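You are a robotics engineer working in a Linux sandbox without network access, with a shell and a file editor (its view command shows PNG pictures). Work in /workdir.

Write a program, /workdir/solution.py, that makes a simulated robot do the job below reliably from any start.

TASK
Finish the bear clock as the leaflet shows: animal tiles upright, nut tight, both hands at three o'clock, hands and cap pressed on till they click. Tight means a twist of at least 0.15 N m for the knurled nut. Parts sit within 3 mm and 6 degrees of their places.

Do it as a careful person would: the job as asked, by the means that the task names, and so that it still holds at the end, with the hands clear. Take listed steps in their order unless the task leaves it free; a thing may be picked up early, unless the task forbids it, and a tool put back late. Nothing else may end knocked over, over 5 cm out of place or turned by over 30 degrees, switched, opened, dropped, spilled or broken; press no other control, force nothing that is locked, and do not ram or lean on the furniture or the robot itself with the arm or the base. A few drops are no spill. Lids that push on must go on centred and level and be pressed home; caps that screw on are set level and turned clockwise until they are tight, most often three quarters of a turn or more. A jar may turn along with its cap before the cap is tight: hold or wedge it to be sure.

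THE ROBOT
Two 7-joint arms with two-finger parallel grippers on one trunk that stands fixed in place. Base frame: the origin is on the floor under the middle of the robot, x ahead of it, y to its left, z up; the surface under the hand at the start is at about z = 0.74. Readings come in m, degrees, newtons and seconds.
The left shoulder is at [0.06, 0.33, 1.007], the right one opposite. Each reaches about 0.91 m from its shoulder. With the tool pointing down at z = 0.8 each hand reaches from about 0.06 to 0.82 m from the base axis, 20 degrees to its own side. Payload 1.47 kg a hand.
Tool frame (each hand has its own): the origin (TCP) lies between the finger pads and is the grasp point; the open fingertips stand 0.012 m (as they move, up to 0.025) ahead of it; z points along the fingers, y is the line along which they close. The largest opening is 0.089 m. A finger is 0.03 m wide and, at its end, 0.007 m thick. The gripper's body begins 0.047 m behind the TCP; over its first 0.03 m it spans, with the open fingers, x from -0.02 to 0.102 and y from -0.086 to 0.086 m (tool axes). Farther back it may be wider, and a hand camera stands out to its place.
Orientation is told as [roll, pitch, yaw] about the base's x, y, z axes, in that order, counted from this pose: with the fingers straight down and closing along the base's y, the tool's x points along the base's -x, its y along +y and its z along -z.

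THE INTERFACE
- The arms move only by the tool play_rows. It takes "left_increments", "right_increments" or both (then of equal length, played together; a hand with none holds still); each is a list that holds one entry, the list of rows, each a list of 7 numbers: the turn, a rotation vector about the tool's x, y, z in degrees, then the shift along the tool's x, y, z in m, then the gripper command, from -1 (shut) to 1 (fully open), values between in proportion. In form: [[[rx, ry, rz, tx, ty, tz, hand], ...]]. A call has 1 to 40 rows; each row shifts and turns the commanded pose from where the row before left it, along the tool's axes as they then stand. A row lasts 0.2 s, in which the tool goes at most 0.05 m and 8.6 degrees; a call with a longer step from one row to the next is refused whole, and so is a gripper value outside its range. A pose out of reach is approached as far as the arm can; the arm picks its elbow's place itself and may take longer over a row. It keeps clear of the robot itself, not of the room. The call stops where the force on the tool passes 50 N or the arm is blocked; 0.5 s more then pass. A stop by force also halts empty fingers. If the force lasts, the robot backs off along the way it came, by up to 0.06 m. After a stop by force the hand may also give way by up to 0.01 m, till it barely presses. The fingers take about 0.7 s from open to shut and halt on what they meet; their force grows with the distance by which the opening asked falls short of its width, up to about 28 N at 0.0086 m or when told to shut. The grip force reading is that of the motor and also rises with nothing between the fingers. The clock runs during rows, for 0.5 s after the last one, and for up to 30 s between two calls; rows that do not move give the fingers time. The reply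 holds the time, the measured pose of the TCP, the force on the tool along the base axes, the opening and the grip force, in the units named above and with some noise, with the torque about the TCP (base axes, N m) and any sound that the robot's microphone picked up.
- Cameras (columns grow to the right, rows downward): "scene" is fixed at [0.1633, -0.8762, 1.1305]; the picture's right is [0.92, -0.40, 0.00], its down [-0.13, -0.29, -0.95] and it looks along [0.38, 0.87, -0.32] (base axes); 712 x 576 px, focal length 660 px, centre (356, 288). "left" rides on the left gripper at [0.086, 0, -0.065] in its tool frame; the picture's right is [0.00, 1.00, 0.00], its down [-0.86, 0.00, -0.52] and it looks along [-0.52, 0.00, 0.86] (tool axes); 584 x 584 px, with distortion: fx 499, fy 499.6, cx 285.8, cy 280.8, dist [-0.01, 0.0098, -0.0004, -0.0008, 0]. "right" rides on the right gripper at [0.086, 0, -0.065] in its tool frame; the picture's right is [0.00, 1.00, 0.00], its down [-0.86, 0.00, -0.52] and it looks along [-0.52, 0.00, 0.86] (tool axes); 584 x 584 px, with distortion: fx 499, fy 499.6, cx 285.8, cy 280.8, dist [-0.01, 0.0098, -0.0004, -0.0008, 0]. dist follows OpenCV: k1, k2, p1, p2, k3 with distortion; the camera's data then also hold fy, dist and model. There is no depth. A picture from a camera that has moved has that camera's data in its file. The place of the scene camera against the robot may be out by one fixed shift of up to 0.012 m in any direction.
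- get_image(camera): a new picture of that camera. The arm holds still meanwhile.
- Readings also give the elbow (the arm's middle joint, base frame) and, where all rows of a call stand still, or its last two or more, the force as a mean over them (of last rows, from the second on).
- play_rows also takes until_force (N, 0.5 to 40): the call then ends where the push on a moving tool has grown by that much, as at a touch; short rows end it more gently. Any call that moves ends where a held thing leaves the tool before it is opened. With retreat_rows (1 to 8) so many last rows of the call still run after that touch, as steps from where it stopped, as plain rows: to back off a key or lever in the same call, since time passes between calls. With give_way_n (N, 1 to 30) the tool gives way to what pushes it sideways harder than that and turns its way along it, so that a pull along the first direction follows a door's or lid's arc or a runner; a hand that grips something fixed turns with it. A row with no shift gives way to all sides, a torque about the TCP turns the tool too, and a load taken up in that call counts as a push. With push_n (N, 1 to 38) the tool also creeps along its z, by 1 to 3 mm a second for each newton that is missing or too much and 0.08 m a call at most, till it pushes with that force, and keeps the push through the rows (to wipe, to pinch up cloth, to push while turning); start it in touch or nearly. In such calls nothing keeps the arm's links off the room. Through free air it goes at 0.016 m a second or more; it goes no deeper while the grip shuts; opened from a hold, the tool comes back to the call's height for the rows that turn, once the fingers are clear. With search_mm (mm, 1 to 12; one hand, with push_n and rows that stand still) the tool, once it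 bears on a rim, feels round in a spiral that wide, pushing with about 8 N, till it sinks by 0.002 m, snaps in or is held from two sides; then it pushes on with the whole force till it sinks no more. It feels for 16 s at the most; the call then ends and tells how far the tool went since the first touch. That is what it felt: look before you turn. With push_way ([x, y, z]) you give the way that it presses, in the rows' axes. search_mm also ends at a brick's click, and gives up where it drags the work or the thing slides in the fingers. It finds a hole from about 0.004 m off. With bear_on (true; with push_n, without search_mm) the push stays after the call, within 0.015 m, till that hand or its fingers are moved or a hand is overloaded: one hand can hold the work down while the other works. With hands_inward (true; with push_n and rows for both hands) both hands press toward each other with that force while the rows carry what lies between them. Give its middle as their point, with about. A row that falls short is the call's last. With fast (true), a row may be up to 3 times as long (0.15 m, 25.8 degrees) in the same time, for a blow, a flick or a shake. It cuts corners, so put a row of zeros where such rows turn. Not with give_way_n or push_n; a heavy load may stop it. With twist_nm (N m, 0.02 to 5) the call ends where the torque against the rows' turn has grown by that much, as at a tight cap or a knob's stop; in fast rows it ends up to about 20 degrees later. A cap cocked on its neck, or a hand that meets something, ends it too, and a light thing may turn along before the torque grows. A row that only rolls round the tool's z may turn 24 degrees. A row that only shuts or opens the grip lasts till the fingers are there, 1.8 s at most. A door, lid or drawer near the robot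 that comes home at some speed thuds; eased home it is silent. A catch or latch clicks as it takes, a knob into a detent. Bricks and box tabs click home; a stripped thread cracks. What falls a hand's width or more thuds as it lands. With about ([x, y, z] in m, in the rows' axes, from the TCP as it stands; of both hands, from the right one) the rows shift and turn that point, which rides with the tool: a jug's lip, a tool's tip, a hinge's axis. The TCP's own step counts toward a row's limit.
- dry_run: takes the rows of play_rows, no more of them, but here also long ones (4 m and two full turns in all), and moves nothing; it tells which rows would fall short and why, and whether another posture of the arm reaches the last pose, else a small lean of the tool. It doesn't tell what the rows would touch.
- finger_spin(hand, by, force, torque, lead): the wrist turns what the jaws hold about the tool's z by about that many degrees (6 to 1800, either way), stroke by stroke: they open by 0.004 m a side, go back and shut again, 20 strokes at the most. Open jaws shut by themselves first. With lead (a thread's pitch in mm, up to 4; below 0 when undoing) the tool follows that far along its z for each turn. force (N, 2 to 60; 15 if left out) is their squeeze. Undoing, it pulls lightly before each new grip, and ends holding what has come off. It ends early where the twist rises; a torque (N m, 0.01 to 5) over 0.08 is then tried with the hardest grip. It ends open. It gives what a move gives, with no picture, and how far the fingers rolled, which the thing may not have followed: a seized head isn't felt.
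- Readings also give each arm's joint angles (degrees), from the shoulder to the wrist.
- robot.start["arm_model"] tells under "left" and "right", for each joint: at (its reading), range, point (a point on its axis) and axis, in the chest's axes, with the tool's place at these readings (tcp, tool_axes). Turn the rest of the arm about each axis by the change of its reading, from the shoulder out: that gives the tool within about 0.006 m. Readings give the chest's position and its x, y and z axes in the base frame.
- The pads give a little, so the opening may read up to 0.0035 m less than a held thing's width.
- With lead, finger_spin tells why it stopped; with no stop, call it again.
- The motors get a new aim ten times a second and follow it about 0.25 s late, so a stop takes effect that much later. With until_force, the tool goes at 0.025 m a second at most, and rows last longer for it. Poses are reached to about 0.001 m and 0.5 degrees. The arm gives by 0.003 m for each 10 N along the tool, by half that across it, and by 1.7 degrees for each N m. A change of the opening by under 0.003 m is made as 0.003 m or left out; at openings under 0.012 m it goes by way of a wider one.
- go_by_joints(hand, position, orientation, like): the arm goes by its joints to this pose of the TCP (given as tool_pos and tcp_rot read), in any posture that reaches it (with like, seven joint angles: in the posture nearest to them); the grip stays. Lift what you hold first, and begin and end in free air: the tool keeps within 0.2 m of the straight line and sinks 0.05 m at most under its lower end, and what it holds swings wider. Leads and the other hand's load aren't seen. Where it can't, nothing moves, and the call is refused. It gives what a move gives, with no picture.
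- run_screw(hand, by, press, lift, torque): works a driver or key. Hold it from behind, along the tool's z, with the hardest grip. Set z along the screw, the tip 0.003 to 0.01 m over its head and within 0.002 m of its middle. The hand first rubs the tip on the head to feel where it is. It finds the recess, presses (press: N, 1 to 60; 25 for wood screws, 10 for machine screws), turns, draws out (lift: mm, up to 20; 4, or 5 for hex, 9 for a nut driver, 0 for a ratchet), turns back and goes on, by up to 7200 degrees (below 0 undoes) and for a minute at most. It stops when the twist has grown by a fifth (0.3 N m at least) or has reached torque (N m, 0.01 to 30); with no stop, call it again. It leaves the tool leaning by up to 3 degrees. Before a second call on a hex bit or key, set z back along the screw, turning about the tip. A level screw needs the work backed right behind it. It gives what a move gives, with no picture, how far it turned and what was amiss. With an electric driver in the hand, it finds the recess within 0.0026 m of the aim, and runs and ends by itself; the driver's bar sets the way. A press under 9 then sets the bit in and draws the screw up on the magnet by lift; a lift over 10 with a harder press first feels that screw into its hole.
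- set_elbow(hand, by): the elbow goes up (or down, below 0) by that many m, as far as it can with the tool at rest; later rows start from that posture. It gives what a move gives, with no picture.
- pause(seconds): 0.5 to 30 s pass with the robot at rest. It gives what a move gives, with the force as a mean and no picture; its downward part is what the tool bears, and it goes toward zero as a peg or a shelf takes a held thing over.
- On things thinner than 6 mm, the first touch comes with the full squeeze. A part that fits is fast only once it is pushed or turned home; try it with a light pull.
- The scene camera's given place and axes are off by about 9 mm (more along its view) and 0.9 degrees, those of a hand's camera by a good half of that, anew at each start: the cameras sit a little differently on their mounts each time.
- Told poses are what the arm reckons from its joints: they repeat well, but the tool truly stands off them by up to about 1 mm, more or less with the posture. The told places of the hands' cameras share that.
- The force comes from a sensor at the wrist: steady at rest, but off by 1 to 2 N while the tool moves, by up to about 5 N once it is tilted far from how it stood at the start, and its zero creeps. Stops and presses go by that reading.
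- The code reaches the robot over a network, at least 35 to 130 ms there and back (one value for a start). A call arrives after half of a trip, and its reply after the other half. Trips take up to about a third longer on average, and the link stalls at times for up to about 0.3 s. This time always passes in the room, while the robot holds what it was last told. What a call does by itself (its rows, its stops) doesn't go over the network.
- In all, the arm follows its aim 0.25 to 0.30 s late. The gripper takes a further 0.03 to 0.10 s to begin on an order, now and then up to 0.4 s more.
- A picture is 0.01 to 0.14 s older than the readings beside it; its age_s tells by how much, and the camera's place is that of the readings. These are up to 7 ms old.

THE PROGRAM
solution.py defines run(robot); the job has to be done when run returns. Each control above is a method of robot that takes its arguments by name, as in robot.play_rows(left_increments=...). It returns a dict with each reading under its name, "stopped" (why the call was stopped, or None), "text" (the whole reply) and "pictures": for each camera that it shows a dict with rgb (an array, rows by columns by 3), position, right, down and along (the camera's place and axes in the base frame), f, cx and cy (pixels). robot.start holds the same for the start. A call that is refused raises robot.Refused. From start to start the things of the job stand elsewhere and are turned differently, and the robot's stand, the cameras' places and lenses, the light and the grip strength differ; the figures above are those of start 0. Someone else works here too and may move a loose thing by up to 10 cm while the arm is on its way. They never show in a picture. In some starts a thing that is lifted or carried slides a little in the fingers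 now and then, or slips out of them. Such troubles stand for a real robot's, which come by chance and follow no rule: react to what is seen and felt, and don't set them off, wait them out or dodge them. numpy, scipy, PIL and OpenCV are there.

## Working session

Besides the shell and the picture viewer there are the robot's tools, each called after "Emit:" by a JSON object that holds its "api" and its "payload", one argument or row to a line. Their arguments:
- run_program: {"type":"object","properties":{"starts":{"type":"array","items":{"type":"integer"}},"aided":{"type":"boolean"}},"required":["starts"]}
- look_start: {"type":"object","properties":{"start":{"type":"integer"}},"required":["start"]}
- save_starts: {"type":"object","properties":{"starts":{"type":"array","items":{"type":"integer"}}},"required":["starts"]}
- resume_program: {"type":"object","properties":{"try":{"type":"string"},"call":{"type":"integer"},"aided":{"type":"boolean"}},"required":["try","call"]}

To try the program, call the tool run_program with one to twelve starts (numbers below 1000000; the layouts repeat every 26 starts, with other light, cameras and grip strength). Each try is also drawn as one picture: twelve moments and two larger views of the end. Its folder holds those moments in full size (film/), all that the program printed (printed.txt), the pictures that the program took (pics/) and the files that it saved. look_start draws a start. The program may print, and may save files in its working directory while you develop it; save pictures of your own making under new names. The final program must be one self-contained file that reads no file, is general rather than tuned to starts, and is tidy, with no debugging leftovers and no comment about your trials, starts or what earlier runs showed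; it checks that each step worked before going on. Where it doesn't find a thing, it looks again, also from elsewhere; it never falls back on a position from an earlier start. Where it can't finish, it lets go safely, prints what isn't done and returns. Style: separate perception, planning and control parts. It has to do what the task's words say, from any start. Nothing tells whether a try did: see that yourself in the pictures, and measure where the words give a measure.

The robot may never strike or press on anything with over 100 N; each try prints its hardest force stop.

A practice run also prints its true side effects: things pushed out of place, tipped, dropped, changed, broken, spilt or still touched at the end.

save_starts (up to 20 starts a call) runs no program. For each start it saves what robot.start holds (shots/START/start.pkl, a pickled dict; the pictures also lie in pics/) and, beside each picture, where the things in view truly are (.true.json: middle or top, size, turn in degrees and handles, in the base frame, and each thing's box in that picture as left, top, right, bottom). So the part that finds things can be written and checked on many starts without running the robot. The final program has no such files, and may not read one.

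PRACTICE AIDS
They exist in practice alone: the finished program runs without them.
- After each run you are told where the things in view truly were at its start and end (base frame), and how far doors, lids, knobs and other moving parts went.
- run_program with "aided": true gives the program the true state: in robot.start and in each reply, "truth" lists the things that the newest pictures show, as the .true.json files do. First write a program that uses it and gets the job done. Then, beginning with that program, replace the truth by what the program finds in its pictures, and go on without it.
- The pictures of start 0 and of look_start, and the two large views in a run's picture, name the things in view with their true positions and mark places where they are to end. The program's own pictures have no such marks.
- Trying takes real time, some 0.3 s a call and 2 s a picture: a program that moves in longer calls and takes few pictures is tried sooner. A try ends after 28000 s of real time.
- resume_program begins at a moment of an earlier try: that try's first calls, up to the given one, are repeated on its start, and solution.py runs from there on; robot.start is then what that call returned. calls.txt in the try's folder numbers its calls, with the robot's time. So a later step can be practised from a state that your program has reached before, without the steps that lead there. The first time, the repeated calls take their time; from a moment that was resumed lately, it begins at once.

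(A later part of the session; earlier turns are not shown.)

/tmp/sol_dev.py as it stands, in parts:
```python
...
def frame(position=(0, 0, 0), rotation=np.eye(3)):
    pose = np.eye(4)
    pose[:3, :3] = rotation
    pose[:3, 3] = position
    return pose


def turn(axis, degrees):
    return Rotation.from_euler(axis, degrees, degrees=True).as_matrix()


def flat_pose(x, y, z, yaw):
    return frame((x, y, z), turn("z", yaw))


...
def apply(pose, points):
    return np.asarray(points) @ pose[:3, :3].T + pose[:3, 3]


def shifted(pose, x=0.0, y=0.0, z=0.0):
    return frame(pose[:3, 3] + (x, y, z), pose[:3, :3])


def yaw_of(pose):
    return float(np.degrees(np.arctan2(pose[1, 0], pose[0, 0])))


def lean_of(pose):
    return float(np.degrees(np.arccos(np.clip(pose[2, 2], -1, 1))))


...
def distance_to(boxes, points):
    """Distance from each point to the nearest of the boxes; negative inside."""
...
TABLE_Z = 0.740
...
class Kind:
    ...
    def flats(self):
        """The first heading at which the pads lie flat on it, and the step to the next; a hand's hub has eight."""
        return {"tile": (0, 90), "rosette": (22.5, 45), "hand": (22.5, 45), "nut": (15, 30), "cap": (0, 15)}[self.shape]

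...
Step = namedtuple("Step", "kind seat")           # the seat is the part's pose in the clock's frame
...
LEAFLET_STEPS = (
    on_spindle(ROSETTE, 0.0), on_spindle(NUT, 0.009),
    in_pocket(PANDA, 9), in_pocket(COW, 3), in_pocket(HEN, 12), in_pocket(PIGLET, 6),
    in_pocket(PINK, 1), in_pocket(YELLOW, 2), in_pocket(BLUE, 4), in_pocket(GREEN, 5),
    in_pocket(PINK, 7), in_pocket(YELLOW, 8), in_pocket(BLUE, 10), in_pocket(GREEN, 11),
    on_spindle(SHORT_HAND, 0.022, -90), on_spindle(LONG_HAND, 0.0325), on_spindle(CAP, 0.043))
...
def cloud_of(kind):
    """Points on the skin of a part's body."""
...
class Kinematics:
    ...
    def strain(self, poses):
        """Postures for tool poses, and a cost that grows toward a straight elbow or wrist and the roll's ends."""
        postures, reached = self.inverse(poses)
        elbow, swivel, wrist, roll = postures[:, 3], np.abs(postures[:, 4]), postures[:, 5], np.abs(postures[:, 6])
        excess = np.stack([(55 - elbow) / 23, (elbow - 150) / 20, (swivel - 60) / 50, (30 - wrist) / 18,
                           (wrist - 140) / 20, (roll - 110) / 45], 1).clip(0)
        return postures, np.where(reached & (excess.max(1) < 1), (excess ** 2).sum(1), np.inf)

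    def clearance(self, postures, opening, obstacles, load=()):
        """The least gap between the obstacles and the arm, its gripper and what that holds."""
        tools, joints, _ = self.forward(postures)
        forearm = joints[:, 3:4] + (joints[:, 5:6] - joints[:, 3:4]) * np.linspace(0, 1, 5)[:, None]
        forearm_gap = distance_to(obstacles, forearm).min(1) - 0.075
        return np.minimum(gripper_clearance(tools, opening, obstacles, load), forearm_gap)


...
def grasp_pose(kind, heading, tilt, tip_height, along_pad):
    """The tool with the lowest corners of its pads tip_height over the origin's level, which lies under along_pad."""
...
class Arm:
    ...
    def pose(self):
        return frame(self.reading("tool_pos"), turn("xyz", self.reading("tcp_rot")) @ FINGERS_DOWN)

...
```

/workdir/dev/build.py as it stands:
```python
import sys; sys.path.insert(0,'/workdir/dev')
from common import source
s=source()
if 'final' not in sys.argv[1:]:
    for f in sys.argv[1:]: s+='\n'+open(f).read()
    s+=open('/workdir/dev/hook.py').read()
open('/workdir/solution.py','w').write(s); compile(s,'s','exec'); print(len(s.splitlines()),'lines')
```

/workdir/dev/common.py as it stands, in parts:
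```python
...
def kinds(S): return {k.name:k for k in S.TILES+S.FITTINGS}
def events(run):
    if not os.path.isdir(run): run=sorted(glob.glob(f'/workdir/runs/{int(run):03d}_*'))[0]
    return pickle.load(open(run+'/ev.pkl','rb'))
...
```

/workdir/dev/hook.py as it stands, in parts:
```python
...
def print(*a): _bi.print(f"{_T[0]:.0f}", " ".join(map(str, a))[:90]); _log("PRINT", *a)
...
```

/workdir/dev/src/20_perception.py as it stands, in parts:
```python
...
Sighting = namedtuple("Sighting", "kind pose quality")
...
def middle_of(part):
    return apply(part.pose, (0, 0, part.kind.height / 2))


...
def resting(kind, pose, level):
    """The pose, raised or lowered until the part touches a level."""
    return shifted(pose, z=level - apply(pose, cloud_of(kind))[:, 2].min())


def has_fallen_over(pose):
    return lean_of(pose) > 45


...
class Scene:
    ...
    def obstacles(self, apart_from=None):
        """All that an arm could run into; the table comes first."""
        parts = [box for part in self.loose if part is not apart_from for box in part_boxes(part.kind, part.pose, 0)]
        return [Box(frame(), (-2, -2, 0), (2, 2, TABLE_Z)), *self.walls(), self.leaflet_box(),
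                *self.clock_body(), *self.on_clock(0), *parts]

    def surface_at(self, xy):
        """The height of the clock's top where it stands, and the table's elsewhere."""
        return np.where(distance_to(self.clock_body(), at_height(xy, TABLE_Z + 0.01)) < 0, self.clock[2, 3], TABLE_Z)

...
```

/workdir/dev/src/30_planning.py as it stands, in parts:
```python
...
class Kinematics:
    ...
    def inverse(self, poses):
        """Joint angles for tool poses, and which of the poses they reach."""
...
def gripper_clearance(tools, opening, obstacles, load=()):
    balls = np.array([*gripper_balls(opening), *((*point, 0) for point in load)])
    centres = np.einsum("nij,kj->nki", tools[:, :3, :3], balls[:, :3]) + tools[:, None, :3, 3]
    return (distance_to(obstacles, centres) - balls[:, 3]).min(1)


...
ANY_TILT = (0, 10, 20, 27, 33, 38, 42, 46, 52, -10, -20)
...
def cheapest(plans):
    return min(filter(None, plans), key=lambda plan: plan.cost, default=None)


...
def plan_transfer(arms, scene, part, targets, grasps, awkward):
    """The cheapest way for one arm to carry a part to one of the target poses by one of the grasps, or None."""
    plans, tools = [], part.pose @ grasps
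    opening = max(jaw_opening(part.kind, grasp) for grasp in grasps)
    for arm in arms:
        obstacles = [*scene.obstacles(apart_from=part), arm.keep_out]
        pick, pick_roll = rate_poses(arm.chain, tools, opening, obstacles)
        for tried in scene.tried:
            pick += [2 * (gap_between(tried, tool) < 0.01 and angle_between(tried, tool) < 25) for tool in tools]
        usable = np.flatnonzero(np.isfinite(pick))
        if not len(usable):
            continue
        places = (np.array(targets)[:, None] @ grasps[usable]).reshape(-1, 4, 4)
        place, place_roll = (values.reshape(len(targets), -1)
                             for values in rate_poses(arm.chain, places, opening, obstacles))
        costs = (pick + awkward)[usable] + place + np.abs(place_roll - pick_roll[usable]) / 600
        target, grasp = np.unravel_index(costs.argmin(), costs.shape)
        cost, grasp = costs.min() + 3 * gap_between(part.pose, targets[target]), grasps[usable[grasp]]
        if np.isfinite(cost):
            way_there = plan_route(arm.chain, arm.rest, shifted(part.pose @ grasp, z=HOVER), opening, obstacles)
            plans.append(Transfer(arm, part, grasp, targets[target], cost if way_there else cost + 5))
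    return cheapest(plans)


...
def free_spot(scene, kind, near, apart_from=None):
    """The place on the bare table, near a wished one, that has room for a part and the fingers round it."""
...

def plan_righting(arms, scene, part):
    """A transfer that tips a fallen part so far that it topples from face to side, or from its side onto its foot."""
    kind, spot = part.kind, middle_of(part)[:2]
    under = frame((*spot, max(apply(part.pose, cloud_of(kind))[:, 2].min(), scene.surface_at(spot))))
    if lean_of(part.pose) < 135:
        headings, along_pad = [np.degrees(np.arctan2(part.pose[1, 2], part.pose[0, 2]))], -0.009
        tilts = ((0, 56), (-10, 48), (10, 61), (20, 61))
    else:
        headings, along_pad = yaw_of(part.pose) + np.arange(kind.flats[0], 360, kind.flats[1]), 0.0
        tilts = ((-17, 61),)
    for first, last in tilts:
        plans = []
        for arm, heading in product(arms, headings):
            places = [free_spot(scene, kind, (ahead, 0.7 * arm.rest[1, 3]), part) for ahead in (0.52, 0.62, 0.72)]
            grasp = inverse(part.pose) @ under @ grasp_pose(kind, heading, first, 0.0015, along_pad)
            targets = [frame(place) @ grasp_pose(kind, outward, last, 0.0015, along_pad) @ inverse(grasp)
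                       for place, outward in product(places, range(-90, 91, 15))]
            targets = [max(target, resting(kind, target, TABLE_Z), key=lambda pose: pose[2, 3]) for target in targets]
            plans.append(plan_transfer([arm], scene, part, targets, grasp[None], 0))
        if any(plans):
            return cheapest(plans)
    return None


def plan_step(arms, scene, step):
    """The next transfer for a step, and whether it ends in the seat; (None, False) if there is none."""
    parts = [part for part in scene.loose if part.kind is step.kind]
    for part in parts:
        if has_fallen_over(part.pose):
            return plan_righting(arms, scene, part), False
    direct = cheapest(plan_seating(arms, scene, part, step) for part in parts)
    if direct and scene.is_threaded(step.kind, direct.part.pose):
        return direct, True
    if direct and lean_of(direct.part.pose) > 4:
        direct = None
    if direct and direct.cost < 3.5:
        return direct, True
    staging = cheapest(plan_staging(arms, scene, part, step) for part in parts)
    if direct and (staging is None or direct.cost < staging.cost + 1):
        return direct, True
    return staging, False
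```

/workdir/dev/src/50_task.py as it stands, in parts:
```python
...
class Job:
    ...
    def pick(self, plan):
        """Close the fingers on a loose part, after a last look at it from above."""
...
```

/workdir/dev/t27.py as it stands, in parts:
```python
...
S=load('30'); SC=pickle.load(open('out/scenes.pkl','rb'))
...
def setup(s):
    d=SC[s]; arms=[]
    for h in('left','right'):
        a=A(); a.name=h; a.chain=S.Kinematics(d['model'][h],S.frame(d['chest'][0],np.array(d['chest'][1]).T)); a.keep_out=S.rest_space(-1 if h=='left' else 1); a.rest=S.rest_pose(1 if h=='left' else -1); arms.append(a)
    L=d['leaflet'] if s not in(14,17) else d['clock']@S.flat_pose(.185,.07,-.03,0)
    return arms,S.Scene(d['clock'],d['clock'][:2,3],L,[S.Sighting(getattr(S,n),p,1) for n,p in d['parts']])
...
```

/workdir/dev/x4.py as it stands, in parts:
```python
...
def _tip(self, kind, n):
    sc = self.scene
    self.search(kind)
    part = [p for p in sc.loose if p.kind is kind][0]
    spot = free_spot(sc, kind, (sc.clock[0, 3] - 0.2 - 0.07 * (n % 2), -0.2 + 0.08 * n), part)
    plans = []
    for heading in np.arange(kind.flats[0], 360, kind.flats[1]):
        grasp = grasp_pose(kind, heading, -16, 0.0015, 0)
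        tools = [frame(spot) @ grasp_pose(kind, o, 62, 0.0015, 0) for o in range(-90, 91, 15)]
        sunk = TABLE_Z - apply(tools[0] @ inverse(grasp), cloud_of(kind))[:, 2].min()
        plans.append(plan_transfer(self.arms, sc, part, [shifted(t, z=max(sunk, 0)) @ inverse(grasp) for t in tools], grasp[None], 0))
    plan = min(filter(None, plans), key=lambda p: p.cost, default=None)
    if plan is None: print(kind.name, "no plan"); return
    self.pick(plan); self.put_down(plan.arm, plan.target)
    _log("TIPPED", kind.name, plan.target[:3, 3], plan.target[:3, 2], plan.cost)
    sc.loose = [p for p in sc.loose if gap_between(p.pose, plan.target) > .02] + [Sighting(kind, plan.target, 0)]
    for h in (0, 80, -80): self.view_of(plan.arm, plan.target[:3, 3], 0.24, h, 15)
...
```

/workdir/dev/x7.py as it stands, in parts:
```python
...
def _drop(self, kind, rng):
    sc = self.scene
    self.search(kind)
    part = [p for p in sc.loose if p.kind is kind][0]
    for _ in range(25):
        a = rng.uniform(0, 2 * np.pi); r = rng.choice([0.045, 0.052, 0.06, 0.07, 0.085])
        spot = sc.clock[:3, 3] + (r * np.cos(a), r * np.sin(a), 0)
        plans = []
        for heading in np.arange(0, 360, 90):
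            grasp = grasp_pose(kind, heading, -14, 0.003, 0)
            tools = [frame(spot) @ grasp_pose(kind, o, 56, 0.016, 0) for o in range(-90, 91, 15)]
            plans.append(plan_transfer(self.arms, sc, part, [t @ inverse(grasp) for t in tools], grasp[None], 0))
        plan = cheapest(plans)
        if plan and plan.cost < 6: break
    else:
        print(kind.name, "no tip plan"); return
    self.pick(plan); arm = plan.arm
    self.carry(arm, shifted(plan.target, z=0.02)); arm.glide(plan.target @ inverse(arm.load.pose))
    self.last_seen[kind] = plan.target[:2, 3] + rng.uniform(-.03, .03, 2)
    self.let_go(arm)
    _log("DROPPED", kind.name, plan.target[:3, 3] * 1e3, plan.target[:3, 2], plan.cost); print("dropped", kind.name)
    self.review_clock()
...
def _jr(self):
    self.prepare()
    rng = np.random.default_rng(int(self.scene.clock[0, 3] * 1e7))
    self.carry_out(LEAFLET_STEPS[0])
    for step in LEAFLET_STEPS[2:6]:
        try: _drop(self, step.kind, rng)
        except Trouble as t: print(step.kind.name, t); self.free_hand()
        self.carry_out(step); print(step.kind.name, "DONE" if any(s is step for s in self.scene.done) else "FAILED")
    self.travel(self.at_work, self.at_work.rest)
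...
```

Emit:
{"api": "run_program", "payload": {
  "starts": [2037,3,14,43,2021,2030]
}}

```text
start 2037: the program ran to its end; ended at 402 s after 216 calls; force stops 0; side effects: none; picture: runs/049_start2037/film.png
truly, at the start (base frame, m): cow hour tile middle [0.549, 0.156, 0.747], turned 105.0 degrees; flower tile middle [0.411, 0.179, 0.747], turned 43.0 degrees; hen hour tile middle [0.565, -0.278, 0.747], turned 29.0 degrees; flower tile middle [0.637, 0.131, 0.747], turned -86.0 degrees; piglet hour tile middle [0.57, -0.223, 0.747], turned -28.0 degrees; flower tile middle [0.463, 0.094, 0.747], turned -173.0 degrees; flower tile middle [0.638, -0.26, 0.747], turned -111.0 degrees; panda hour tile middle [0.658, 0.195, 0.747], turned 104.0 degrees; flower tile middle [0.743, -0.253, 0.747], turned -26.0 degrees; flower tile middle [0.686, 0.136, 0.747], turned -22.0 degrees; flower tile middle [0.727, -0.308, 0.747], turned -125.0 degrees; rosette middle [0.6, 0.275, 0.744], turned -63.0 degrees; knurled nut middle [0.58, 0.351, 0.746], turned -13.0 degrees; short clock hand middle [0.616, -0.408, 0.745], turned -147.0 degrees; long clock hand middle [0.722, -0.383, 0.745], turned -48.0 degrees; centre cap middle [0.759, 0.139, 0.746], turned 166.0 degrees
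truly, at the end (base frame, m): cow hour tile middle [0.633, -0.147, 0.772], turned -90.0 degrees; flower tile middle [0.469, -0.22, 0.747], turned -103.0 degrees; hen hour tile middle [0.738, -0.041, 0.772], turned -90.0 degrees; flower tile middle [0.637, 0.131, 0.747], turned -86.0 degrees; piglet hour tile middle [0.528, -0.041, 0.772], turned -90.0 degrees; flower tile middle [0.463, 0.094, 0.747], turned -173.0 degrees; flower tile middle [0.638, -0.26, 0.747], turned -111.0 degrees; panda hour tile middle [0.663, -0.094, 0.784], turned 32.0 degrees; flower tile middle [0.743, -0.253, 0.747], turned -26.0 degrees; flower tile middle [0.686, 0.136, 0.747], turned -22.0 degrees; flower tile middle [0.727, -0.308, 0.747], turned -125.0 degrees; rosette middle [0.632, -0.042, 0.774], turned -90.0 degrees; knurled nut middle [0.58, 0.351, 0.746], turned -13.0 degrees; short clock hand middle [0.616, -0.408, 0.745], turned -147.0 degrees; long clock hand middle [0.722, -0.383, 0.745], turned -48.0 degrees; centre cap middle [0.759, 0.139, 0.746], turned 166.0 degrees
98 dropped panda tile
119   stray lean 91 q 0.63 z 785
119 panda tile FAILED
149 dropped cow tile
170   stray lean 89 q 0.75 z 784
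224 cow tile DONE
241 dropped hen tile
262   stray lean 89 q 0.77 z 784
313 hen tile DONE
329 dropped piglet tile
350   stray lean 0 q 0.77 z 777
368 piglet tile: it has slid in the fingers
400 piglet tile DONE
402 Not done: knurled nut, panda tile, pink flower tile, yellow flower tile, blue flower tile,
sim time 401.9 calls 216

start 3: the program ran to its end; ended at 449 s after 245 calls; force stops 0; side effects: none; picture: runs/049_start3/film.png
truly, at the start (base frame, m): cow hour tile middle [0.502, 0.13, 0.747], turned -157.0 degrees; flower tile middle [0.503, -0.276, 0.747], turned 141.0 degrees; flower tile middle [0.372, 0.091, 0.747], turned 180.0 degrees; hen hour tile middle [0.575, -0.352, 0.747], turned 163.0 degrees; flower tile middle [0.668, 0.137, 0.747], turned -8.0 degrees; piglet hour tile middle [0.644, -0.217, 0.747], turned -172.0 degrees; flower tile middle [0.564, 0.136, 0.747], turned -153.0 degrees; flower tile middle [0.621, -0.288, 0.747], turned -79.0 degrees; panda hour tile middle [0.728, 0.172, 0.747], turned 101.0 degrees; flower tile middle [0.804, -0.242, 0.747], turned -41.0 degrees; flower tile middle [0.762, 0.253, 0.747], turned -67.0 degrees; flower tile middle [0.709, -0.249, 0.747], turned -97.0 degrees; rosette middle [0.627, 0.398, 0.744], turned -64.0 degrees; knurled nut middle [0.579, 0.269, 0.746], turned 91.0 degrees; short clock hand middle [0.437, -0.374, 0.745], turned -61.0 degrees; long clock hand middle [0.678, -0.486, 0.745], turned 156.0 degrees
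truly, at the end (base frame, m): cow hour tile middle [0.633, -0.147, 0.772], turned -90.0 degrees; flower tile middle [0.503, -0.276, 0.747], turned 141.0 degrees; flower tile middle [0.372, 0.091, 0.747], turned 180.0 degrees; hen hour tile middle [0.738, -0.042, 0.772], turned -90.0 degrees; flower tile middle [0.668, 0.137, 0.747], turned -8.0 degrees; piglet hour tile middle [0.528, -0.042, 0.772], turned -90.0 degrees; flower tile middle [0.564, 0.136, 0.747], turned -153.0 degrees; flower tile middle [0.621, -0.288, 0.747], turned -79.0 degrees; panda hour tile middle [0.633, 0.063, 0.772], turned -90.0 degrees; flower tile middle [0.804, -0.242, 0.747], turned -41.0 degrees; flower tile middle [0.762, 0.253, 0.747], turned -67.0 degrees; flower tile middle [0.709, -0.249, 0.747], turned -97.0 degrees; rosette middle [0.633, -0.042, 0.774], turned -90.0 degrees; knurled nut middle [0.579, 0.269, 0.746], turned 91.0 degrees; short clock hand middle [0.437, -0.374, 0.745], turned -61.0 degrees; long clock hand middle [0.678, -0.487, 0.745], turned 156.0 degrees
102 dropped panda tile
125   stray lean 0 q 0.86 z 777
152 panda tile DONE
168 dropped cow tile
190   stray lean 91 q 0.88 z 785
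246 cow tile DONE
266 dropped hen tile
289   stray lean 89 q 0.76 z 785
338 hen tile DONE
353 dropped piglet tile
375   stray lean 89 q 0.72 z 785
416 piglet tile: it has slid in the fingers
446 piglet tile DONE
448 Not done: knurled nut, pink flower tile, yellow flower tile, blue flower tile, green flowe
sim time 448.5 calls 245

start 14: the program ran to its end; ended at 351 s after 185 calls; force stops 0; side effects: none; picture: runs/049_start14/film.png
truly, at the start (base frame, m): cow hour tile middle [0.482, 0.13, 0.747], turned -75.0 degrees; flower tile middle [0.439, -0.08, 0.747], turned -41.0 degrees; flower tile middle [0.453, 0.24, 0.747], turned -63.0 degrees; hen hour tile middle [0.484, -0.255, 0.747], turned -160.0 degrees; flower tile middle [0.568, 0.161, 0.747], turned 151.0 degrees; piglet hour tile middle [0.544, -0.231, 0.747], turned -80.0 degrees; flower tile middle [0.613, 0.25, 0.747], turned 168.0 degrees; flower tile middle [0.634, -0.276, 0.747], turned -68.0 degrees; panda hour tile middle [0.639, 0.154, 0.747], turned -161.0 degrees; flower tile middle [0.686, -0.212, 0.747], turned -22.0 degrees; flower tile middle [0.725, 0.149, 0.747], turned -88.0 degrees; flower tile middle [0.747, -0.3, 0.747], turned 179.0 degrees; rosette middle [0.628, 0.401, 0.744], turned 8.0 degrees; knurled nut middle [0.703, 0.283, 0.746], turned -33.0 degrees; short clock hand middle [0.489, -0.39, 0.745], turned -71.0 degrees; long clock hand middle [0.562, -0.384, 0.745], turned 127.0 degrees
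truly, at the end (base frame, m): cow hour tile middle [0.634, -0.146, 0.772], turned -90.0 degrees; flower tile middle [0.439, -0.08, 0.747], turned -41.0 degrees; hen hour tile middle [0.586, -0.043, 0.784], turned -165.0 degrees; flower tile middle [0.568, 0.161, 0.747], turned 151.0 degrees; piglet hour tile middle [0.528, -0.042, 0.772], turned -90.0 degrees; flower tile middle [0.613, 0.25, 0.747], turned 168.0 degrees; flower tile middle [0.58, -0.213, 0.747], turned -73.0 degrees; panda hour tile middle [0.677, -0.045, 0.784], turned -180.0 degrees; flower tile middle [0.685, -0.21, 0.747], turned -23.0 degrees; flower tile middle [0.725, 0.149, 0.747], turned -88.0 degrees; flower tile middle [0.747, -0.3, 0.747], turned 179.0 degrees; rosette middle [0.633, -0.042, 0.774], turned -45.0 degrees; knurled nut middle [0.703, 0.283, 0.746], turned -33.0 degrees; short clock hand middle [0.489, -0.39, 0.745], turned -71.0 degrees; long clock hand middle [0.562, -0.384, 0.745], turned 127.0 degrees; centre cap middle [0.656, 0.332, 0.746], turned -132.0 degrees
103 dropped panda tile
123   stray lean 90 q 0.68 z 784
123 panda tile FAILED
151 dropped cow tile
172   stray lean 89 q 0.76 z 785
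220 cow tile DONE
235 dropped hen tile
257   stray lean 89 q 0.81 z 785
257 hen tile FAILED
283 dropped piglet tile
304   stray lean 89 q 0.65 z 784
349 piglet tile DONE
351 Not done: knurled nut, panda tile, hen tile, pink flower tile, yellow flower tile, blue fl
sim time 351.2 calls 185

start 43: the program ran to its end; ended at 410 s after 227 calls; force stops 0; side effects: none; picture: runs/049_start43/film.png
truly, at the start (base frame, m): cow hour tile middle [0.523, 0.169, 0.747], turned 8.0 degrees; flower tile middle [0.503, -0.249, 0.747], turned -93.0 degrees; flower tile middle [0.429, 0.24, 0.747], turned -159.0 degrees; hen hour tile middle [0.566, -0.368, 0.747], turned -111.0 degrees; flower tile middle [0.574, 0.132, 0.747], turned -95.0 degrees; piglet hour tile middle [0.642, -0.224, 0.747], turned -96.0 degrees; flower tile middle [0.565, 0.225, 0.747], turned 127.0 degrees; flower tile middle [0.667, -0.283, 0.747], turned -68.0 degrees; panda hour tile middle [0.623, 0.205, 0.747], turned -144.0 degrees; flower tile middle [0.784, -0.265, 0.747], turned -85.0 degrees; flower tile middle [0.711, 0.181, 0.747], turned -66.0 degrees; flower tile middle [0.888, -0.252, 0.747], turned 118.0 degrees; rosette middle [0.79, 0.401, 0.744], turned -162.0 degrees; knurled nut middle [0.559, 0.284, 0.746], turned 35.0 degrees; short clock hand middle [0.515, -0.466, 0.745], turned -172.0 degrees; long clock hand middle [0.691, -0.455, 0.745], turned 157.0 degrees
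truly, at the end (base frame, m): cow hour tile middle [0.633, -0.147, 0.772], turned -90.0 degrees; flower tile middle [0.503, -0.249, 0.747], turned -93.0 degrees; flower tile middle [0.429, 0.24, 0.747], turned -159.0 degrees; hen hour tile middle [0.738, -0.042, 0.772], turned -90.0 degrees; flower tile middle [0.574, 0.132, 0.747], turned -95.0 degrees; piglet hour tile middle [0.528, -0.042, 0.772], turned -90.0 degrees; flower tile middle [0.565, 0.225, 0.747], turned 127.0 degrees; flower tile middle [0.667, -0.283, 0.747], turned -68.0 degrees; panda hour tile middle [0.634, 0.063, 0.772], turned -91.0 degrees; flower tile middle [0.784, -0.265, 0.747], turned -85.0 degrees; flower tile middle [0.711, 0.181, 0.747], turned -66.0 degrees; flower tile middle [0.888, -0.252, 0.747], turned 118.0 degrees; rosette middle [0.632, -0.042, 0.774], turned 180.0 degrees; knurled nut middle [0.559, 0.284, 0.746], turned 35.0 degrees; short clock hand middle [0.515, -0.466, 0.745], turned -172.0 degrees; long clock hand middle [0.691, -0.455, 0.745], turned 157.0 degrees
102 dropped panda tile
123   stray lean 90 q 0.64 z 784
173 panda tile DONE
192 dropped cow tile
211   stray lean 0 q 0.8 z 777
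241 cow tile DONE
256 dropped hen tile
280   stray lean 89 q 0.7 z 785
328 hen tile DONE
342 dropped piglet tile
363   stray lean 89 q 0.74 z 785
408 piglet tile DONE
410 Not done: knurled nut, pink flower tile, yellow flower tile, blue flower tile, green flowe
sim time 410.4 calls 227

start 2021: the program ran to its end; ended at 464 s after 227 calls; force stops 0; side effects: none; picture: runs/049_start2021/film.png
truly, at the start (base frame, m): cow hour tile middle [0.651, 0.107, 0.747], turned -174.0 degrees; flower tile middle [0.545, -0.283, 0.747], turned -45.0 degrees; flower tile middle [0.603, 0.096, 0.747], turned -99.0 degrees; hen hour tile middle [0.535, -0.36, 0.747], turned 50.0 degrees; flower tile middle [0.787, 0.176, 0.747], turned -92.0 degrees; piglet hour tile middle [0.693, -0.276, 0.747], turned 101.0 degrees; flower tile middle [0.571, 0.156, 0.747], turned -72.0 degrees; flower tile middle [0.638, -0.349, 0.747], turned 86.0 degrees; panda hour tile middle [0.718, 0.176, 0.747], turned -139.0 degrees; flower tile middle [0.771, -0.266, 0.747], turned -49.0 degrees; flower tile middle [0.91, 0.206, 0.747], turned -148.0 degrees; flower tile middle [0.845, -0.332, 0.747], turned -68.0 degrees; rosette middle [0.506, 0.201, 0.744], turned -64.0 degrees; knurled nut middle [0.712, 0.325, 0.746], turned -134.0 degrees; short clock hand middle [0.481, -0.429, 0.745], turned -10.0 degrees; long clock hand middle [0.666, -0.477, 0.745], turned -40.0 degrees
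truly, at the end (base frame, m): cow hour tile middle [0.704, -0.147, 0.784], turned -164.0 degrees; flower tile middle [0.545, -0.283, 0.747], turned -45.0 degrees; flower tile middle [0.603, 0.096, 0.747], turned -99.0 degrees; hen hour tile middle [0.788, -0.091, 0.772], turned -90.0 degrees; flower tile middle [0.787, 0.176, 0.747], turned -92.0 degrees; piglet hour tile middle [0.578, -0.092, 0.772], turned -89.0 degrees; flower tile middle [0.571, 0.156, 0.747], turned -72.0 degrees; flower tile middle [0.638, -0.349, 0.747], turned 86.0 degrees; panda hour tile middle [0.683, 0.013, 0.772], turned -90.0 degrees; flower tile middle [0.771, -0.267, 0.747], turned -49.0 degrees; flower tile middle [0.91, 0.206, 0.747], turned -148.0 degrees; flower tile middle [0.845, -0.332, 0.747], turned -68.0 degrees; rosette middle [0.683, -0.092, 0.774], turned -90.0 degrees; knurled nut middle [0.712, 0.325, 0.746], turned -134.0 degrees; short clock hand middle [0.481, -0.429, 0.745], turned -10.0 degrees; long clock hand middle [0.666, -0.477, 0.745], turned -40.0 degrees
113 dropped panda tile
134   stray lean 0 q 0.91 z 777
163 panda tile DONE
182 dropped cow tile
202   stray lean 91 q 0.73 z 784
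202 cow tile FAILED
230 dropped hen tile
251   stray lean 178 q 0.96 z 776
299   stray lean 180 q 0.98 z 748
348   stray lean 89 q 0.9 z 755
394 hen tile DONE
410 dropped piglet tile
432   stray lean 0 q 0.78 z 777
461 piglet tile DONE
464 Not done: knurled nut, cow tile, pink flower tile, yellow flower tile, blue flower tile, g
sim time 463.6 calls 227

start 2030: the program ran to its end; ended at 626 s after 331 calls; force stops 0; side effects: none; picture: runs/049_start2030/film.png
truly, at the start (base frame, m): cow hour tile middle [0.529, 0.294, 0.747], turned 18.0 degrees; flower tile middle [0.444, -0.19, 0.747], turned 18.0 degrees; flower tile middle [0.442, 0.325, 0.747], turned 88.0 degrees; hen hour tile middle [0.566, -0.139, 0.747], turned -123.0 degrees; flower tile middle [0.73, 0.313, 0.747], turned -104.0 degrees; piglet hour tile middle [0.633, -0.119, 0.747], turned -75.0 degrees; flower tile middle [0.565, -0.219, 0.747], turned 68.0 degrees; panda hour tile middle [0.6, 0.269, 0.747], turned 132.0 degrees; flower tile middle [0.698, -0.12, 0.747], turned -117.0 degrees; flower tile middle [0.659, 0.314, 0.747], turned -100.0 degrees; flower tile middle [0.666, -0.22, 0.747], turned -122.0 degrees; rosette middle [0.641, 0.395, 0.744], turned 48.0 degrees; knurled nut middle [0.679, 0.482, 0.746], turned -145.0 degrees; short clock hand middle [0.489, -0.261, 0.745], turned -137.0 degrees; long clock hand middle [0.828, -0.255, 0.745], turned -55.0 degrees; centre cap middle [0.807, 0.425, 0.746], turned 63.0 degrees
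truly, at the end (base frame, m): cow hour tile middle [0.632, -0.047, 0.772], turned -90.0 degrees; flower tile middle [0.442, 0.325, 0.747], turned 88.0 degrees; hen hour tile middle [0.737, 0.058, 0.772], turned -90.0 degrees; flower tile middle [0.73, 0.313, 0.747], turned -104.0 degrees; piglet hour tile middle [0.526, 0.058, 0.772], turned -90.0 degrees; flower tile middle [0.659, 0.253, 0.747], turned -25.0 degrees; flower tile middle [0.565, -0.219, 0.747], turned 68.0 degrees; panda hour tile middle [0.632, 0.163, 0.772], turned -90.0 degrees; flower tile middle [0.698, -0.12, 0.747], turned -117.0 degrees; flower tile middle [0.659, 0.314, 0.747], turned -100.0 degrees; flower tile middle [0.666, -0.22, 0.747], turned -122.0 degrees; rosette middle [0.631, 0.058, 0.774], turned -7.0 degrees; knurled nut middle [0.679, 0.482, 0.746], turned -145.0 degrees; short clock hand middle [0.489, -0.261, 0.745], turned -137.0 degrees; long clock hand middle [0.828, -0.255, 0.745], turned -55.0 degrees; centre cap middle [0.807, 0.425, 0.746], turned 63.0 degrees
101 dropped panda tile
145   stray lean 92 q 0.63 z 785
200 panda tile DONE
215 dropped cow tile
236   stray lean 91 q 0.78 z 784
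288 cow tile DONE
307 dropped hen tile
330   stray lean 89 q 0.73 z 785
344 hen tile: the fingers closed to 32 mm
367   stray lean 89 q 0.76 z 785
380 hen tile: the fingers closed to 32 mm
405   stray lean 89 q 0.77 z 785
417 hen tile: the fingers closed to 32 mm
441   stray lean 89 q 0.72 z 785
454 hen tile: the fingers closed to 31 mm
478   stray lean 89 q 0.72 z 785
491 hen tile: the fingers closed to 32 mm
513   stray lean 89 q 0.73 z 784
563 hen tile DONE
582 dropped piglet tile
602   stray lean 0 q 0.68 z 777
624 piglet tile DONE
626 Not done: knurled nut, pink flower tile, yellow flower tile, blue flower tile, green flowe
sim time 626.1 calls 331
```

```bash
cd /workdir; grep -h -A1 "STRAY" runs/049_start2037/log.txt runs/049_start14/log.txt runs/049_start2021/log.txt | grep -B1 "False None" | cut -c1-150; grep -n "hen tile" runs/049_start2030/log.txt | cut -c1-170 | head -30; grep -B9 -m2 "closed to 32" runs/049_start2030/log.txt | cut -c1-220
cat > dev/t42.py <<'EOF'
from t27 import *
K=kinds(S)
def cases():
    for run in sorted(glob.glob('runs/049_*')):
        D=events(run); lines=open(run+'/log.txt').read().splitlines()
        for n,l in enumerate(lines):
            if 'STRAY' in l and 'False None' in ''.join(lines[n+1:n+4]):
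                i=[int(x.split()[3]) for x in lines[n-12:n] if ' picture ' in x][-1]; e=D['ev'][i]
                f=[f for f in e['fits'] if f[0]=='part'][-1]; part=S.Sighting(K[f[1]],f[2],1)
                arms,_=setup(int(run.split('start')[1])%26)
                yield run,arms,S.Scene(e['clock'],e['clock'][:2,3],e['leaflet'],[part],[S.Step(K[n],s) for n,s in e['done']]),part
if __name__=='__main__':
  for run,arms,sc,part in cases():
    kind=part.kind; spot=S.middle_of(part)[:2]; h=np.degrees(np.arctan2(part.pose[1,2],part.pose[0,2]))
    print(run,kind.name,(spot-sc.clock[:2,3])*1e3,'heading',round(h))
    under=S.frame((*spot,sc.clock[2,3]))
    for more in (0,180):
      for first in (-10,0,10,20,35):
        row=[]
        for a in arms:
            tool=under@S.grasp_pose(kind,h+more,first,.0015,-.009); ob=[*sc.obstacles(part),a.keep_out]
            p,c=a.chain.strain(tool[None]); row.append((round(c[0],1),round(a.chain.clearance(p,.04,ob)[0]*1e3,1),round(p[0,6])))
        print('   ',more,first,row)
EOF
OMP_NUM_THREADS=1 python dev/t42.py | sed 's/np.float64//g'
```

```text
231: 307.2 DROPPED hen tile [667.94  22.89 796.09] [-0.66  0.66  0.34] 0.7551379882828768
232: 307.2 PRINT dropped hen tile
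240: 313.5    suspect hen tile (array([658.45,  30.92, 784.49]), 91, 0.96) 7.2s
247: 329.8 STRAY hen tile [658.76  31.03 784.59] 89 0.73
249: 329.8 PLAN hen tile False ('right', array([663.69,  26.06]), 'tilt', 89, 'cost', np.float64(2.41)) 0.1s
256: 343.5 PRINT hen tile: the fingers closed to 32 mm
266: 351.3    suspect hen tile (array([658.57,  30.71, 784.46]), 90, 0.86) 7.7s
273: 367.3 STRAY hen tile [658.44  30.83 784.79] 89 0.76
275: 367.3 PLAN hen tile False ('right', array([663.39,  25.88]), 'tilt', 89, 'cost', np.float64(4.19)) 0.1s
282: 379.8 PRINT hen tile: the fingers closed to 32 mm
292: 388.2    suspect hen tile (array([658.54,  30.82, 784.48]), 90, 0.74) 7.5s
299: 404.8 STRAY hen tile [658.44  31.06 784.8 ] 89 0.77
301: 404.8 PLAN hen tile False ('right', array([663.35,  26.08]), 'tilt', 89, 'cost', np.float64(6.38)) 0.1s
308: 416.6 PRINT hen tile: the fingers closed to 32 mm
318: 424.2    suspect hen tile (array([657.38,  31.12, 784.39]), 89, 0.81) 8.1s
325: 440.6 STRAY hen tile [658.38  30.73 784.58] 89 0.72
327: 440.6 PLAN hen tile False ('right', array([663.31,  25.76]), 'tilt', 89, 'cost', np.float64(8.27)) 0.1s
334: 453.9 PRINT hen tile: the fingers closed to 31 mm
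344: 461.6    suspect hen tile (array([658.88,  30.56, 784.48]), 91, 0.82) 7.4s
351: 477.5 STRAY hen tile [658.54  31.07 784.86] 89 0.72
353: 477.5 PLAN hen tile False ('right', array([663.45,  26.09]), 'tilt', 89, 'cost', np.float64(10.38)) 0.1s
360: 490.6 PRINT hen tile: the fingers closed to 32 mm
370: 498.2    suspect hen tile (array([657.44,  31.09, 784.38]), 90, 0.81) 6.7s
377: 513.1 STRAY hen tile [658.21  30.53 784.46] 89 0.73
379: 513.1 PLAN hen tile False ('right', array([663.19,  25.61]), 'tilt', 89, 'cost', np.float64(12.3)) 0.1s
388: 531.8    held hen tile [-1.39  0.42 -0.41  0.07  1.33 -0.52] q0.31 0.3s
396: 541.9    suspect hen tile None 0.0s
397: 541.9 PLAN hen tile True ('right', array([ 719.28, -277.03]), 'tilt', 20, 'cost', np.float64(1.72)) 0.1s
407: 557.7    held hen tile [-0.95 -0.02  0.26  0.05 -0.24 -0.3 ] q0.88 0.0s
411: 560.5    SUNK True hen tile [ 0.58 -0.05 -0.05 -0.08  0.04  0.08]
 329.8 STRAY hen tile [658.76  31.03 784.59] 89 0.73
 329.8 PRINT   stray lean 89 q 0.73 z 785
 329.8 PLAN hen tile False ('right', array([663.69,  26.06]), 'tilt', 89, 'cost', np.float64(2.41)) 0.1s
 338.2 #175 r play_r 1  [660.1  20.5 891.9] F [0.6, 0.2, -0.1] Mz 0.02 w 0.04 J [ 26  48   0  61  16  68 -81]  
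 339.4 #176 r go_by_   [652.6  37.  841.3] F [0.6, 0.5, 0.2] Mz 0.0 w 0.04 J [  32   56    0   53    0   71 -103]  
 339.4 #177 picture 51 right pose-aim [-0.42 -0.17 -0.01 -0.    0.1   0.16]
 340.7 #178 r play_r 2  [652.2  37.2 813.6] F [0.4, 0.7, 0.3] Mz 0.0 w 0.04 J [  32   57    0   55    0   68 -103]  
 342.1 #179 r play_r 4 {'until_force': 5} [652.2  37.6 795.8] F [0.3, 0.2, 0.1] Mz 0.01 w 0.04 J [  32   59    0   56    0   66 -103]  
 343.5 #180 r play_r 1  [652.4  37.6 796. ] F [0.2, 0.3, 0.3] Mz 0.0 w 0.0316 J [  32   59    0   56    0   66 -103]  
 343.5 PRINT hen tile: the fingers closed to 32 mm
--
 367.3 STRAY hen tile [658.44  30.83 784.79] 89 0.76
 367.3 PRINT   stray lean 89 q 0.76 z 785
 367.3 PLAN hen tile False ('right', array([663.39,  25.88]), 'tilt', 89, 'cost', np.float64(4.19)) 0.1s
 374.9 #194 r play_r 1  [660.2  20.4 891.6] F [0.3, 0.3, -0.2] Mz 0.02 w 0.0396 J [ 26  48   0  61  16  68 -81]  
 376.1 #195 r go_by_   [651.7  37.2 841.2] F [0.3, 0.5, 0.1] Mz 0.01 w 0.0396 J [  32   56    0   54    0   70 -103]  
 376.1 #196 picture 57 right pose-aim [ 0.27 -0.28  0.25 -0.1  -0.    0.14]
 377.4 #197 r play_r 2  [651.4  37.8 813.9] F [0.1, 0.1, -0.1] Mz 0.01 w 0.0396 J [  32   57    0   56    0   67 -103]  
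 378.8 #198 r play_r 4 {'until_force': 5} [651.7  37.5 796. ] F [0.0, 0.0, 0.1] Mz 0.0 w 0.0396 J [  32   58    0   56    0   65 -103]  
 379.8 #199 r play_r 1  [651.9  37.5 796.1] F [0.7, 0.5, 0.0] Mz -0.01 w 0.032 J [  32   58    0   56    0   65 -102]  
 379.8 PRINT hen tile: the fingers closed to 32 mm
runs/049_start14 panda tile [43.27 -3.45] heading 90
    0 -10 [((0.0), (-4.1), 113), ((0.0), (-4.1), -58)]
    0 0 [((0.5), (-5.5), 120), ((0.0), (-5.5), -64)]
    0 10 [((inf), (-120.7), 123), ((0.0), (-4.1), -74)]
    0 20 [((inf), (-129.7), 119), ((0.0), (-4.2), -85)]
    0 35 [((inf), (-220.1), -1), ((0.0), (-2.6), -104)]
    180 -10 [((inf), (-148.9), -56), ((0.0), (-2.8), 105)]
    180 0 [((inf), (-17.9), -58), ((0.0), (-4.5), 114)]
    180 10 [((0.0), (-5.1), -65), ((0.1), (-5.1), 121)]
    180 20 [((0.0), (-4.2), -76), ((0.8), (-4.2), 124)]
    180 35 [((0.0), (-2.6), -95), ((inf), (-120.3), 116)]
runs/049_start14 hen tile [-46.67  -1.6 ] heading 105
    0 -10 [((0.2), (-1.5), 131), ((0.0), (-1.5), -65)]
    0 0 [((0.4), (-2.3), 140), ((0.0), (-2.3), -75)]
    0 10 [((0.6), (-2.7), 145), ((0.0), (-2.7), -88)]
    0 20 [((1.0), (-2.9), 147), ((0.0), (-2.9), -101)]
    0 35 [((inf), (-399.7), 2), ((0.0), (-2.1), -118)]
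    180 -10 [((0.0), (-3.4), -35), ((0.0), (-3.4), 90)]
    180 0 [((0.0), (-2.4), -39), ((0.0), (-2.4), 103)]
    180 10 [((0.0), (-3.4), -48), ((0.0), (-3.4), 114)]
    180 20 [((0.0), (-1.6), -63), ((0.1), (-1.6), 122)]
    180 35 [((0.0), (-1.1), -97), ((0.2), (-1.1), 130)]
runs/049_start2021 cow tile [ 21.18 -55.1 ] heading -163
    0 -10 [((inf), (-184.7), -124), ((inf), (2.3), 179)]
    0 0 [((inf), (-162.4), -126), ((inf), (2.3), 179)]
    0 10 [((inf), (-413.1), 27), ((inf), (2.3), 179)]
    0 20 [((inf), (-308.3), 20), ((inf), (-96.5), 179)]
    0 35 [((inf), (-112.2), 45), ((inf), (-12.5), 180)]
    180 -10 [((inf), (-413.0), -134), ((inf), (-19.8), -1)]
    180 0 [((inf), (-188.7), 53), ((0.0), (2.3), -1)]
    180 10 [((inf), (-191.8), 54), ((0.0), (2.3), -1)]
    180 20 [((inf), (-177.8), 59), ((0.2), (2.2), -1)]
    180 35 [((inf), (-2.4), 74), ((inf), (2.1), -19)]
runs/049_start2037 panda tile [ 29.91 -51.38] heading -148
    0 -10 [((0.4), (2.3), -106), ((inf), (2.3), 166)]
    0 0 [((inf), (-36.3), -112), ((inf), (2.3), 169)]
    0 10 [((inf), (-152.5), -115), ((inf), (2.3), 171)]
    0 20 [((inf), (-142.5), -111), ((inf), (-38.2), 170)]
    0 35 [((inf), (-388.5), -13), ((inf), (-439.5), -4)]
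    180 -10 [((inf), (-156.8), 65), ((0.0), (2.3), -9)]
    180 0 [((inf), (-96.9), 66), ((0.0), (2.3), -10)]
    180 10 [((inf), (2.3), 72), ((0.0), (2.3), -13)]
    180 20 [((0.1), (2.2), 82), ((0.2), (2.2), -20)]
    180 35 [((0.0), (2.1), 97), ((inf), (2.1), -73)]
```

```bash
cd /workdir; python - <<'EOF'
p='dev/src/30_planning.py'; s=open(p).read()
a=s.index('def plan_righting('); b=s.index('def plan_step(')
s=s[:a]+'''def footing(scene, part):
    """The frame in which a fallen part lies: on the surface under it, with x toward its top or along a flat."""
    spot, on_side = middle_of(part)[:2], lean_of(part.pose) < 135
    level = max(apply(part.pose, cloud_of(part.kind))[:, 2].min(), scene.surface_at(spot))
    heading = np.degrees(np.arctan2(*part.pose[1::-1, 2])) if on_side else yaw_of(part.pose) + part.kind.flats[0]
    return flat_pose(*spot, level, heading), on_side


def plan_righting(arms, scene, part):
    """A transfer that tips a fallen part so far that it topples from face to side, or from its side onto its foot."""
    kind, (under, on_side) = part.kind, footing(scene, part)
    headings, along_pad = ((0,), -0.009) if on_side else (range(0, 360, kind.flats[1]), 0.0)
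    for first, last in ((0, 56), (-10, 48), (10, 61), (20, 61)) if on_side else ((-17, 61),):
        plans = []
        for arm, heading in product(arms, headings):
            places = [free_spot(scene, kind, (ahead, 0.7 * arm.rest[1, 3]), part) for ahead in (0.52, 0.62, 0.72)]
            grasp = inverse(part.pose) @ under @ grasp_pose(kind, heading, first, 0.0015, along_pad)
            targets = [frame(place) @ grasp_pose(kind, outward, last, 0.0015, along_pad) @ inverse(grasp)
                       for place, outward in product(places, range(-90, 91, 15))]
            targets = [max(target, resting(kind, target, TABLE_Z), key=lambda pose: pose[2, 3]) for target in targets]
            plans.append(plan_transfer([arm], scene, part, targets, grasp[None], 0))
        if any(plans):
            return cheapest(plans)
    return None


def plan_clearing(arms, scene, part):
    """A transfer that brings a fallen part, as it lies, to a place on the table where it can be righted, or None."""
    kind, (under, on_side) = part.kind, footing(scene, part)
    others = replace(scene, loose=[other for other in scene.loose if other is not part])
    places = [free_spot(scene, kind, (0.5, 0.7 * arm.rest[1, 3]), part) for arm in arms]
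    targets = [flat_pose(*place, yaw) @ inverse(under) @ part.pose for place, yaw in product(places, range(-90, 91, 30))]
    targets = [target for target in targets if plan_righting(arms, others, part._replace(pose=target))]
    ways = np.array(list(product(range(0, 360, 180 if on_side else kind.flats[1]), ANY_TILT,
                                 (0.0015, middle_of(part)[2] - under[2, 3] - 0.003), (-0.009, 0, 0.009))))
    grasps = np.array([inverse(part.pose) @ under @ grasp_pose(kind, *way) for way in ways])
    awkward = (ways[:, 1] / 35) ** 2 + 30 * np.abs(ways[:, 3])
    return plan_transfer(arms, scene, part, targets, grasps, awkward) if targets else None


'''+s[b:]
s=s.replace('''            return plan_righting(arms, scene, part), False''','''            return plan_righting(arms, scene, part) or plan_clearing(arms, scene, part), False''')
s=s.replace('''        for tried in scene.tried:
''','''        if has_fallen_over(part.pose):                                   # the pads overhang it, and sweep more as they close
            pick[gripper_clearance(tools, part.kind.width, obstacles) < 0.001] = np.inf
        for tried in scene.tried:
''')
open(p,'w').write(s)
EOF
cat > dev/t43.py <<'EOF'
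from t42 import *
from collections import Counter
if sys.argv[1]=='0':
  for run,arms,sc,part in cases():
    t=time.time(); p=S.plan_clearing(arms,sc,part); print(run,p and (p.arm.name,round(p.cost,1),(p.part.pose@p.grasp)[:3,2],p.target[:3,3]),f'{time.time()-t:.1f}s')
rng=np.random.default_rng(int(sys.argv[1])); cnt=Counter()
for n in range(int(sys.argv[2])):
    s=rng.integers(26); arms,sc=setup(s); k=rng.integers(2,14); st=S.LEAFLET_STEPS[k]
    for e in S.LEAFLET_STEPS[:k]:
        c=[p for p in sc.loose if p.kind is e.kind]
        if c: sc.loose=[p for p in sc.loose if p is not c[0]]
        sc.done.append(e)
    sc.loose=[p for p in sc.loose if p.kind is not st.kind]; kind=st.kind
    where=rng.choice(['dial','ring','table']); pitch=rng.choice([90,90,180])
    for _ in range(500):
        a=rng.uniform(0,7); r={'dial':rng.uniform(.03,.08),'ring':rng.uniform(.08,.125),'table':rng.uniform(.155,.3)}[where]
        xy=sc.clock[:2,3]+r*np.array((np.cos(a),np.sin(a)))
        lie=S.frame(rotation=S.turn('y',pitch))@S.flat_pose(0,0,-.007,0)
        pose=S.resting(kind,S.flat_pose(*xy,0,rng.uniform(0,360))@lie,float(sc.surface_at(xy)))
        if S.distance_to(sc.obstacles(),S.apply(S.shifted(pose,z=.001),S.cloud_of(kind))).min()>0.0005: break
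    part=S.Sighting(kind,pose,1); sc.loose.append(part)
    r='right' if S.plan_righting(arms,sc,part) else 'clear' if S.plan_clearing(arms,sc,part) else 'NONE'
    cnt[where,int(pitch),r]+=1
print(sorted((f'{a} {b} {c}',n) for (a,b,c),n in cnt.items()))
EOF
export OMP_NUM_THREADS=1; (python dev/t43.py 0 70 > /tmp/a.txt 2>&1 &  python dev/t43.py 1 70 > /tmp/b.txt 2>&1; wait); cat /tmp/a.txt /tmp/b.txt
```

```text
runs/049_start14 ('right', np.float64(0.9), array([-0.  , -0.17, -0.98]), array([ 0.5 , -0.25,  0.75])) 1.5s
runs/049_start14 ('right', np.float64(0.7), array([-0., -0., -1.]), array([ 0.5 , -0.25,  0.75])) 1.8s
runs/049_start2021 ('right', np.float64(0.8), array([-0.,  0., -1.]), array([ 0.5 , -0.23,  0.75])) 1.6s
runs/049_start2037 ('right', np.float64(0.8), array([-0., -0., -1.]), array([ 0.5 , -0.23,  0.75])) 1.5s
[('dial 180 right', 10), ('dial 90 clear', 4), ('dial 90 right', 10), ('ring 180 clear', 1), ('ring 180 right', 7), ('ring 90 clear', 4), ('ring 90 right', 8), ('table 180 NONE', 1), ('table 180 right', 8), ('table 90 NONE', 2), ('table 90 clear', 3), ('table 90 right', 12)]
[('dial 180 right', 11), ('dial 90 clear', 3), ('dial 90 right', 7), ('ring 180 right', 10), ('ring 90 clear', 4), ('ring 90 right', 8), ('table 180 right', 8), ('table 90 NONE', 4), ('table 90 clear', 5), ('table 90 right', 10)]
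```

```bash
cd /workdir; python - <<'EOF'
s=open('dev/x7.py').read()
s=s.replace("for step in LEAFLET_STEPS[2:6]:","for step in LEAFLET_STEPS[1:8]:")
s=s.replace("for heading in np.arange(0, 360, 90):","for heading in np.arange(kind.flats[0], 360, kind.flats[1]):")
s+='''
_pc = plan_clearing
def plan_clearing(*a):
    r = _pc(*a); print("  clearing", bool(r)); return r
'''
open('dev/x7.py','w').write(s)
EOF
python dev/build.py dev/x7.py
```

```text
2144 lines
```

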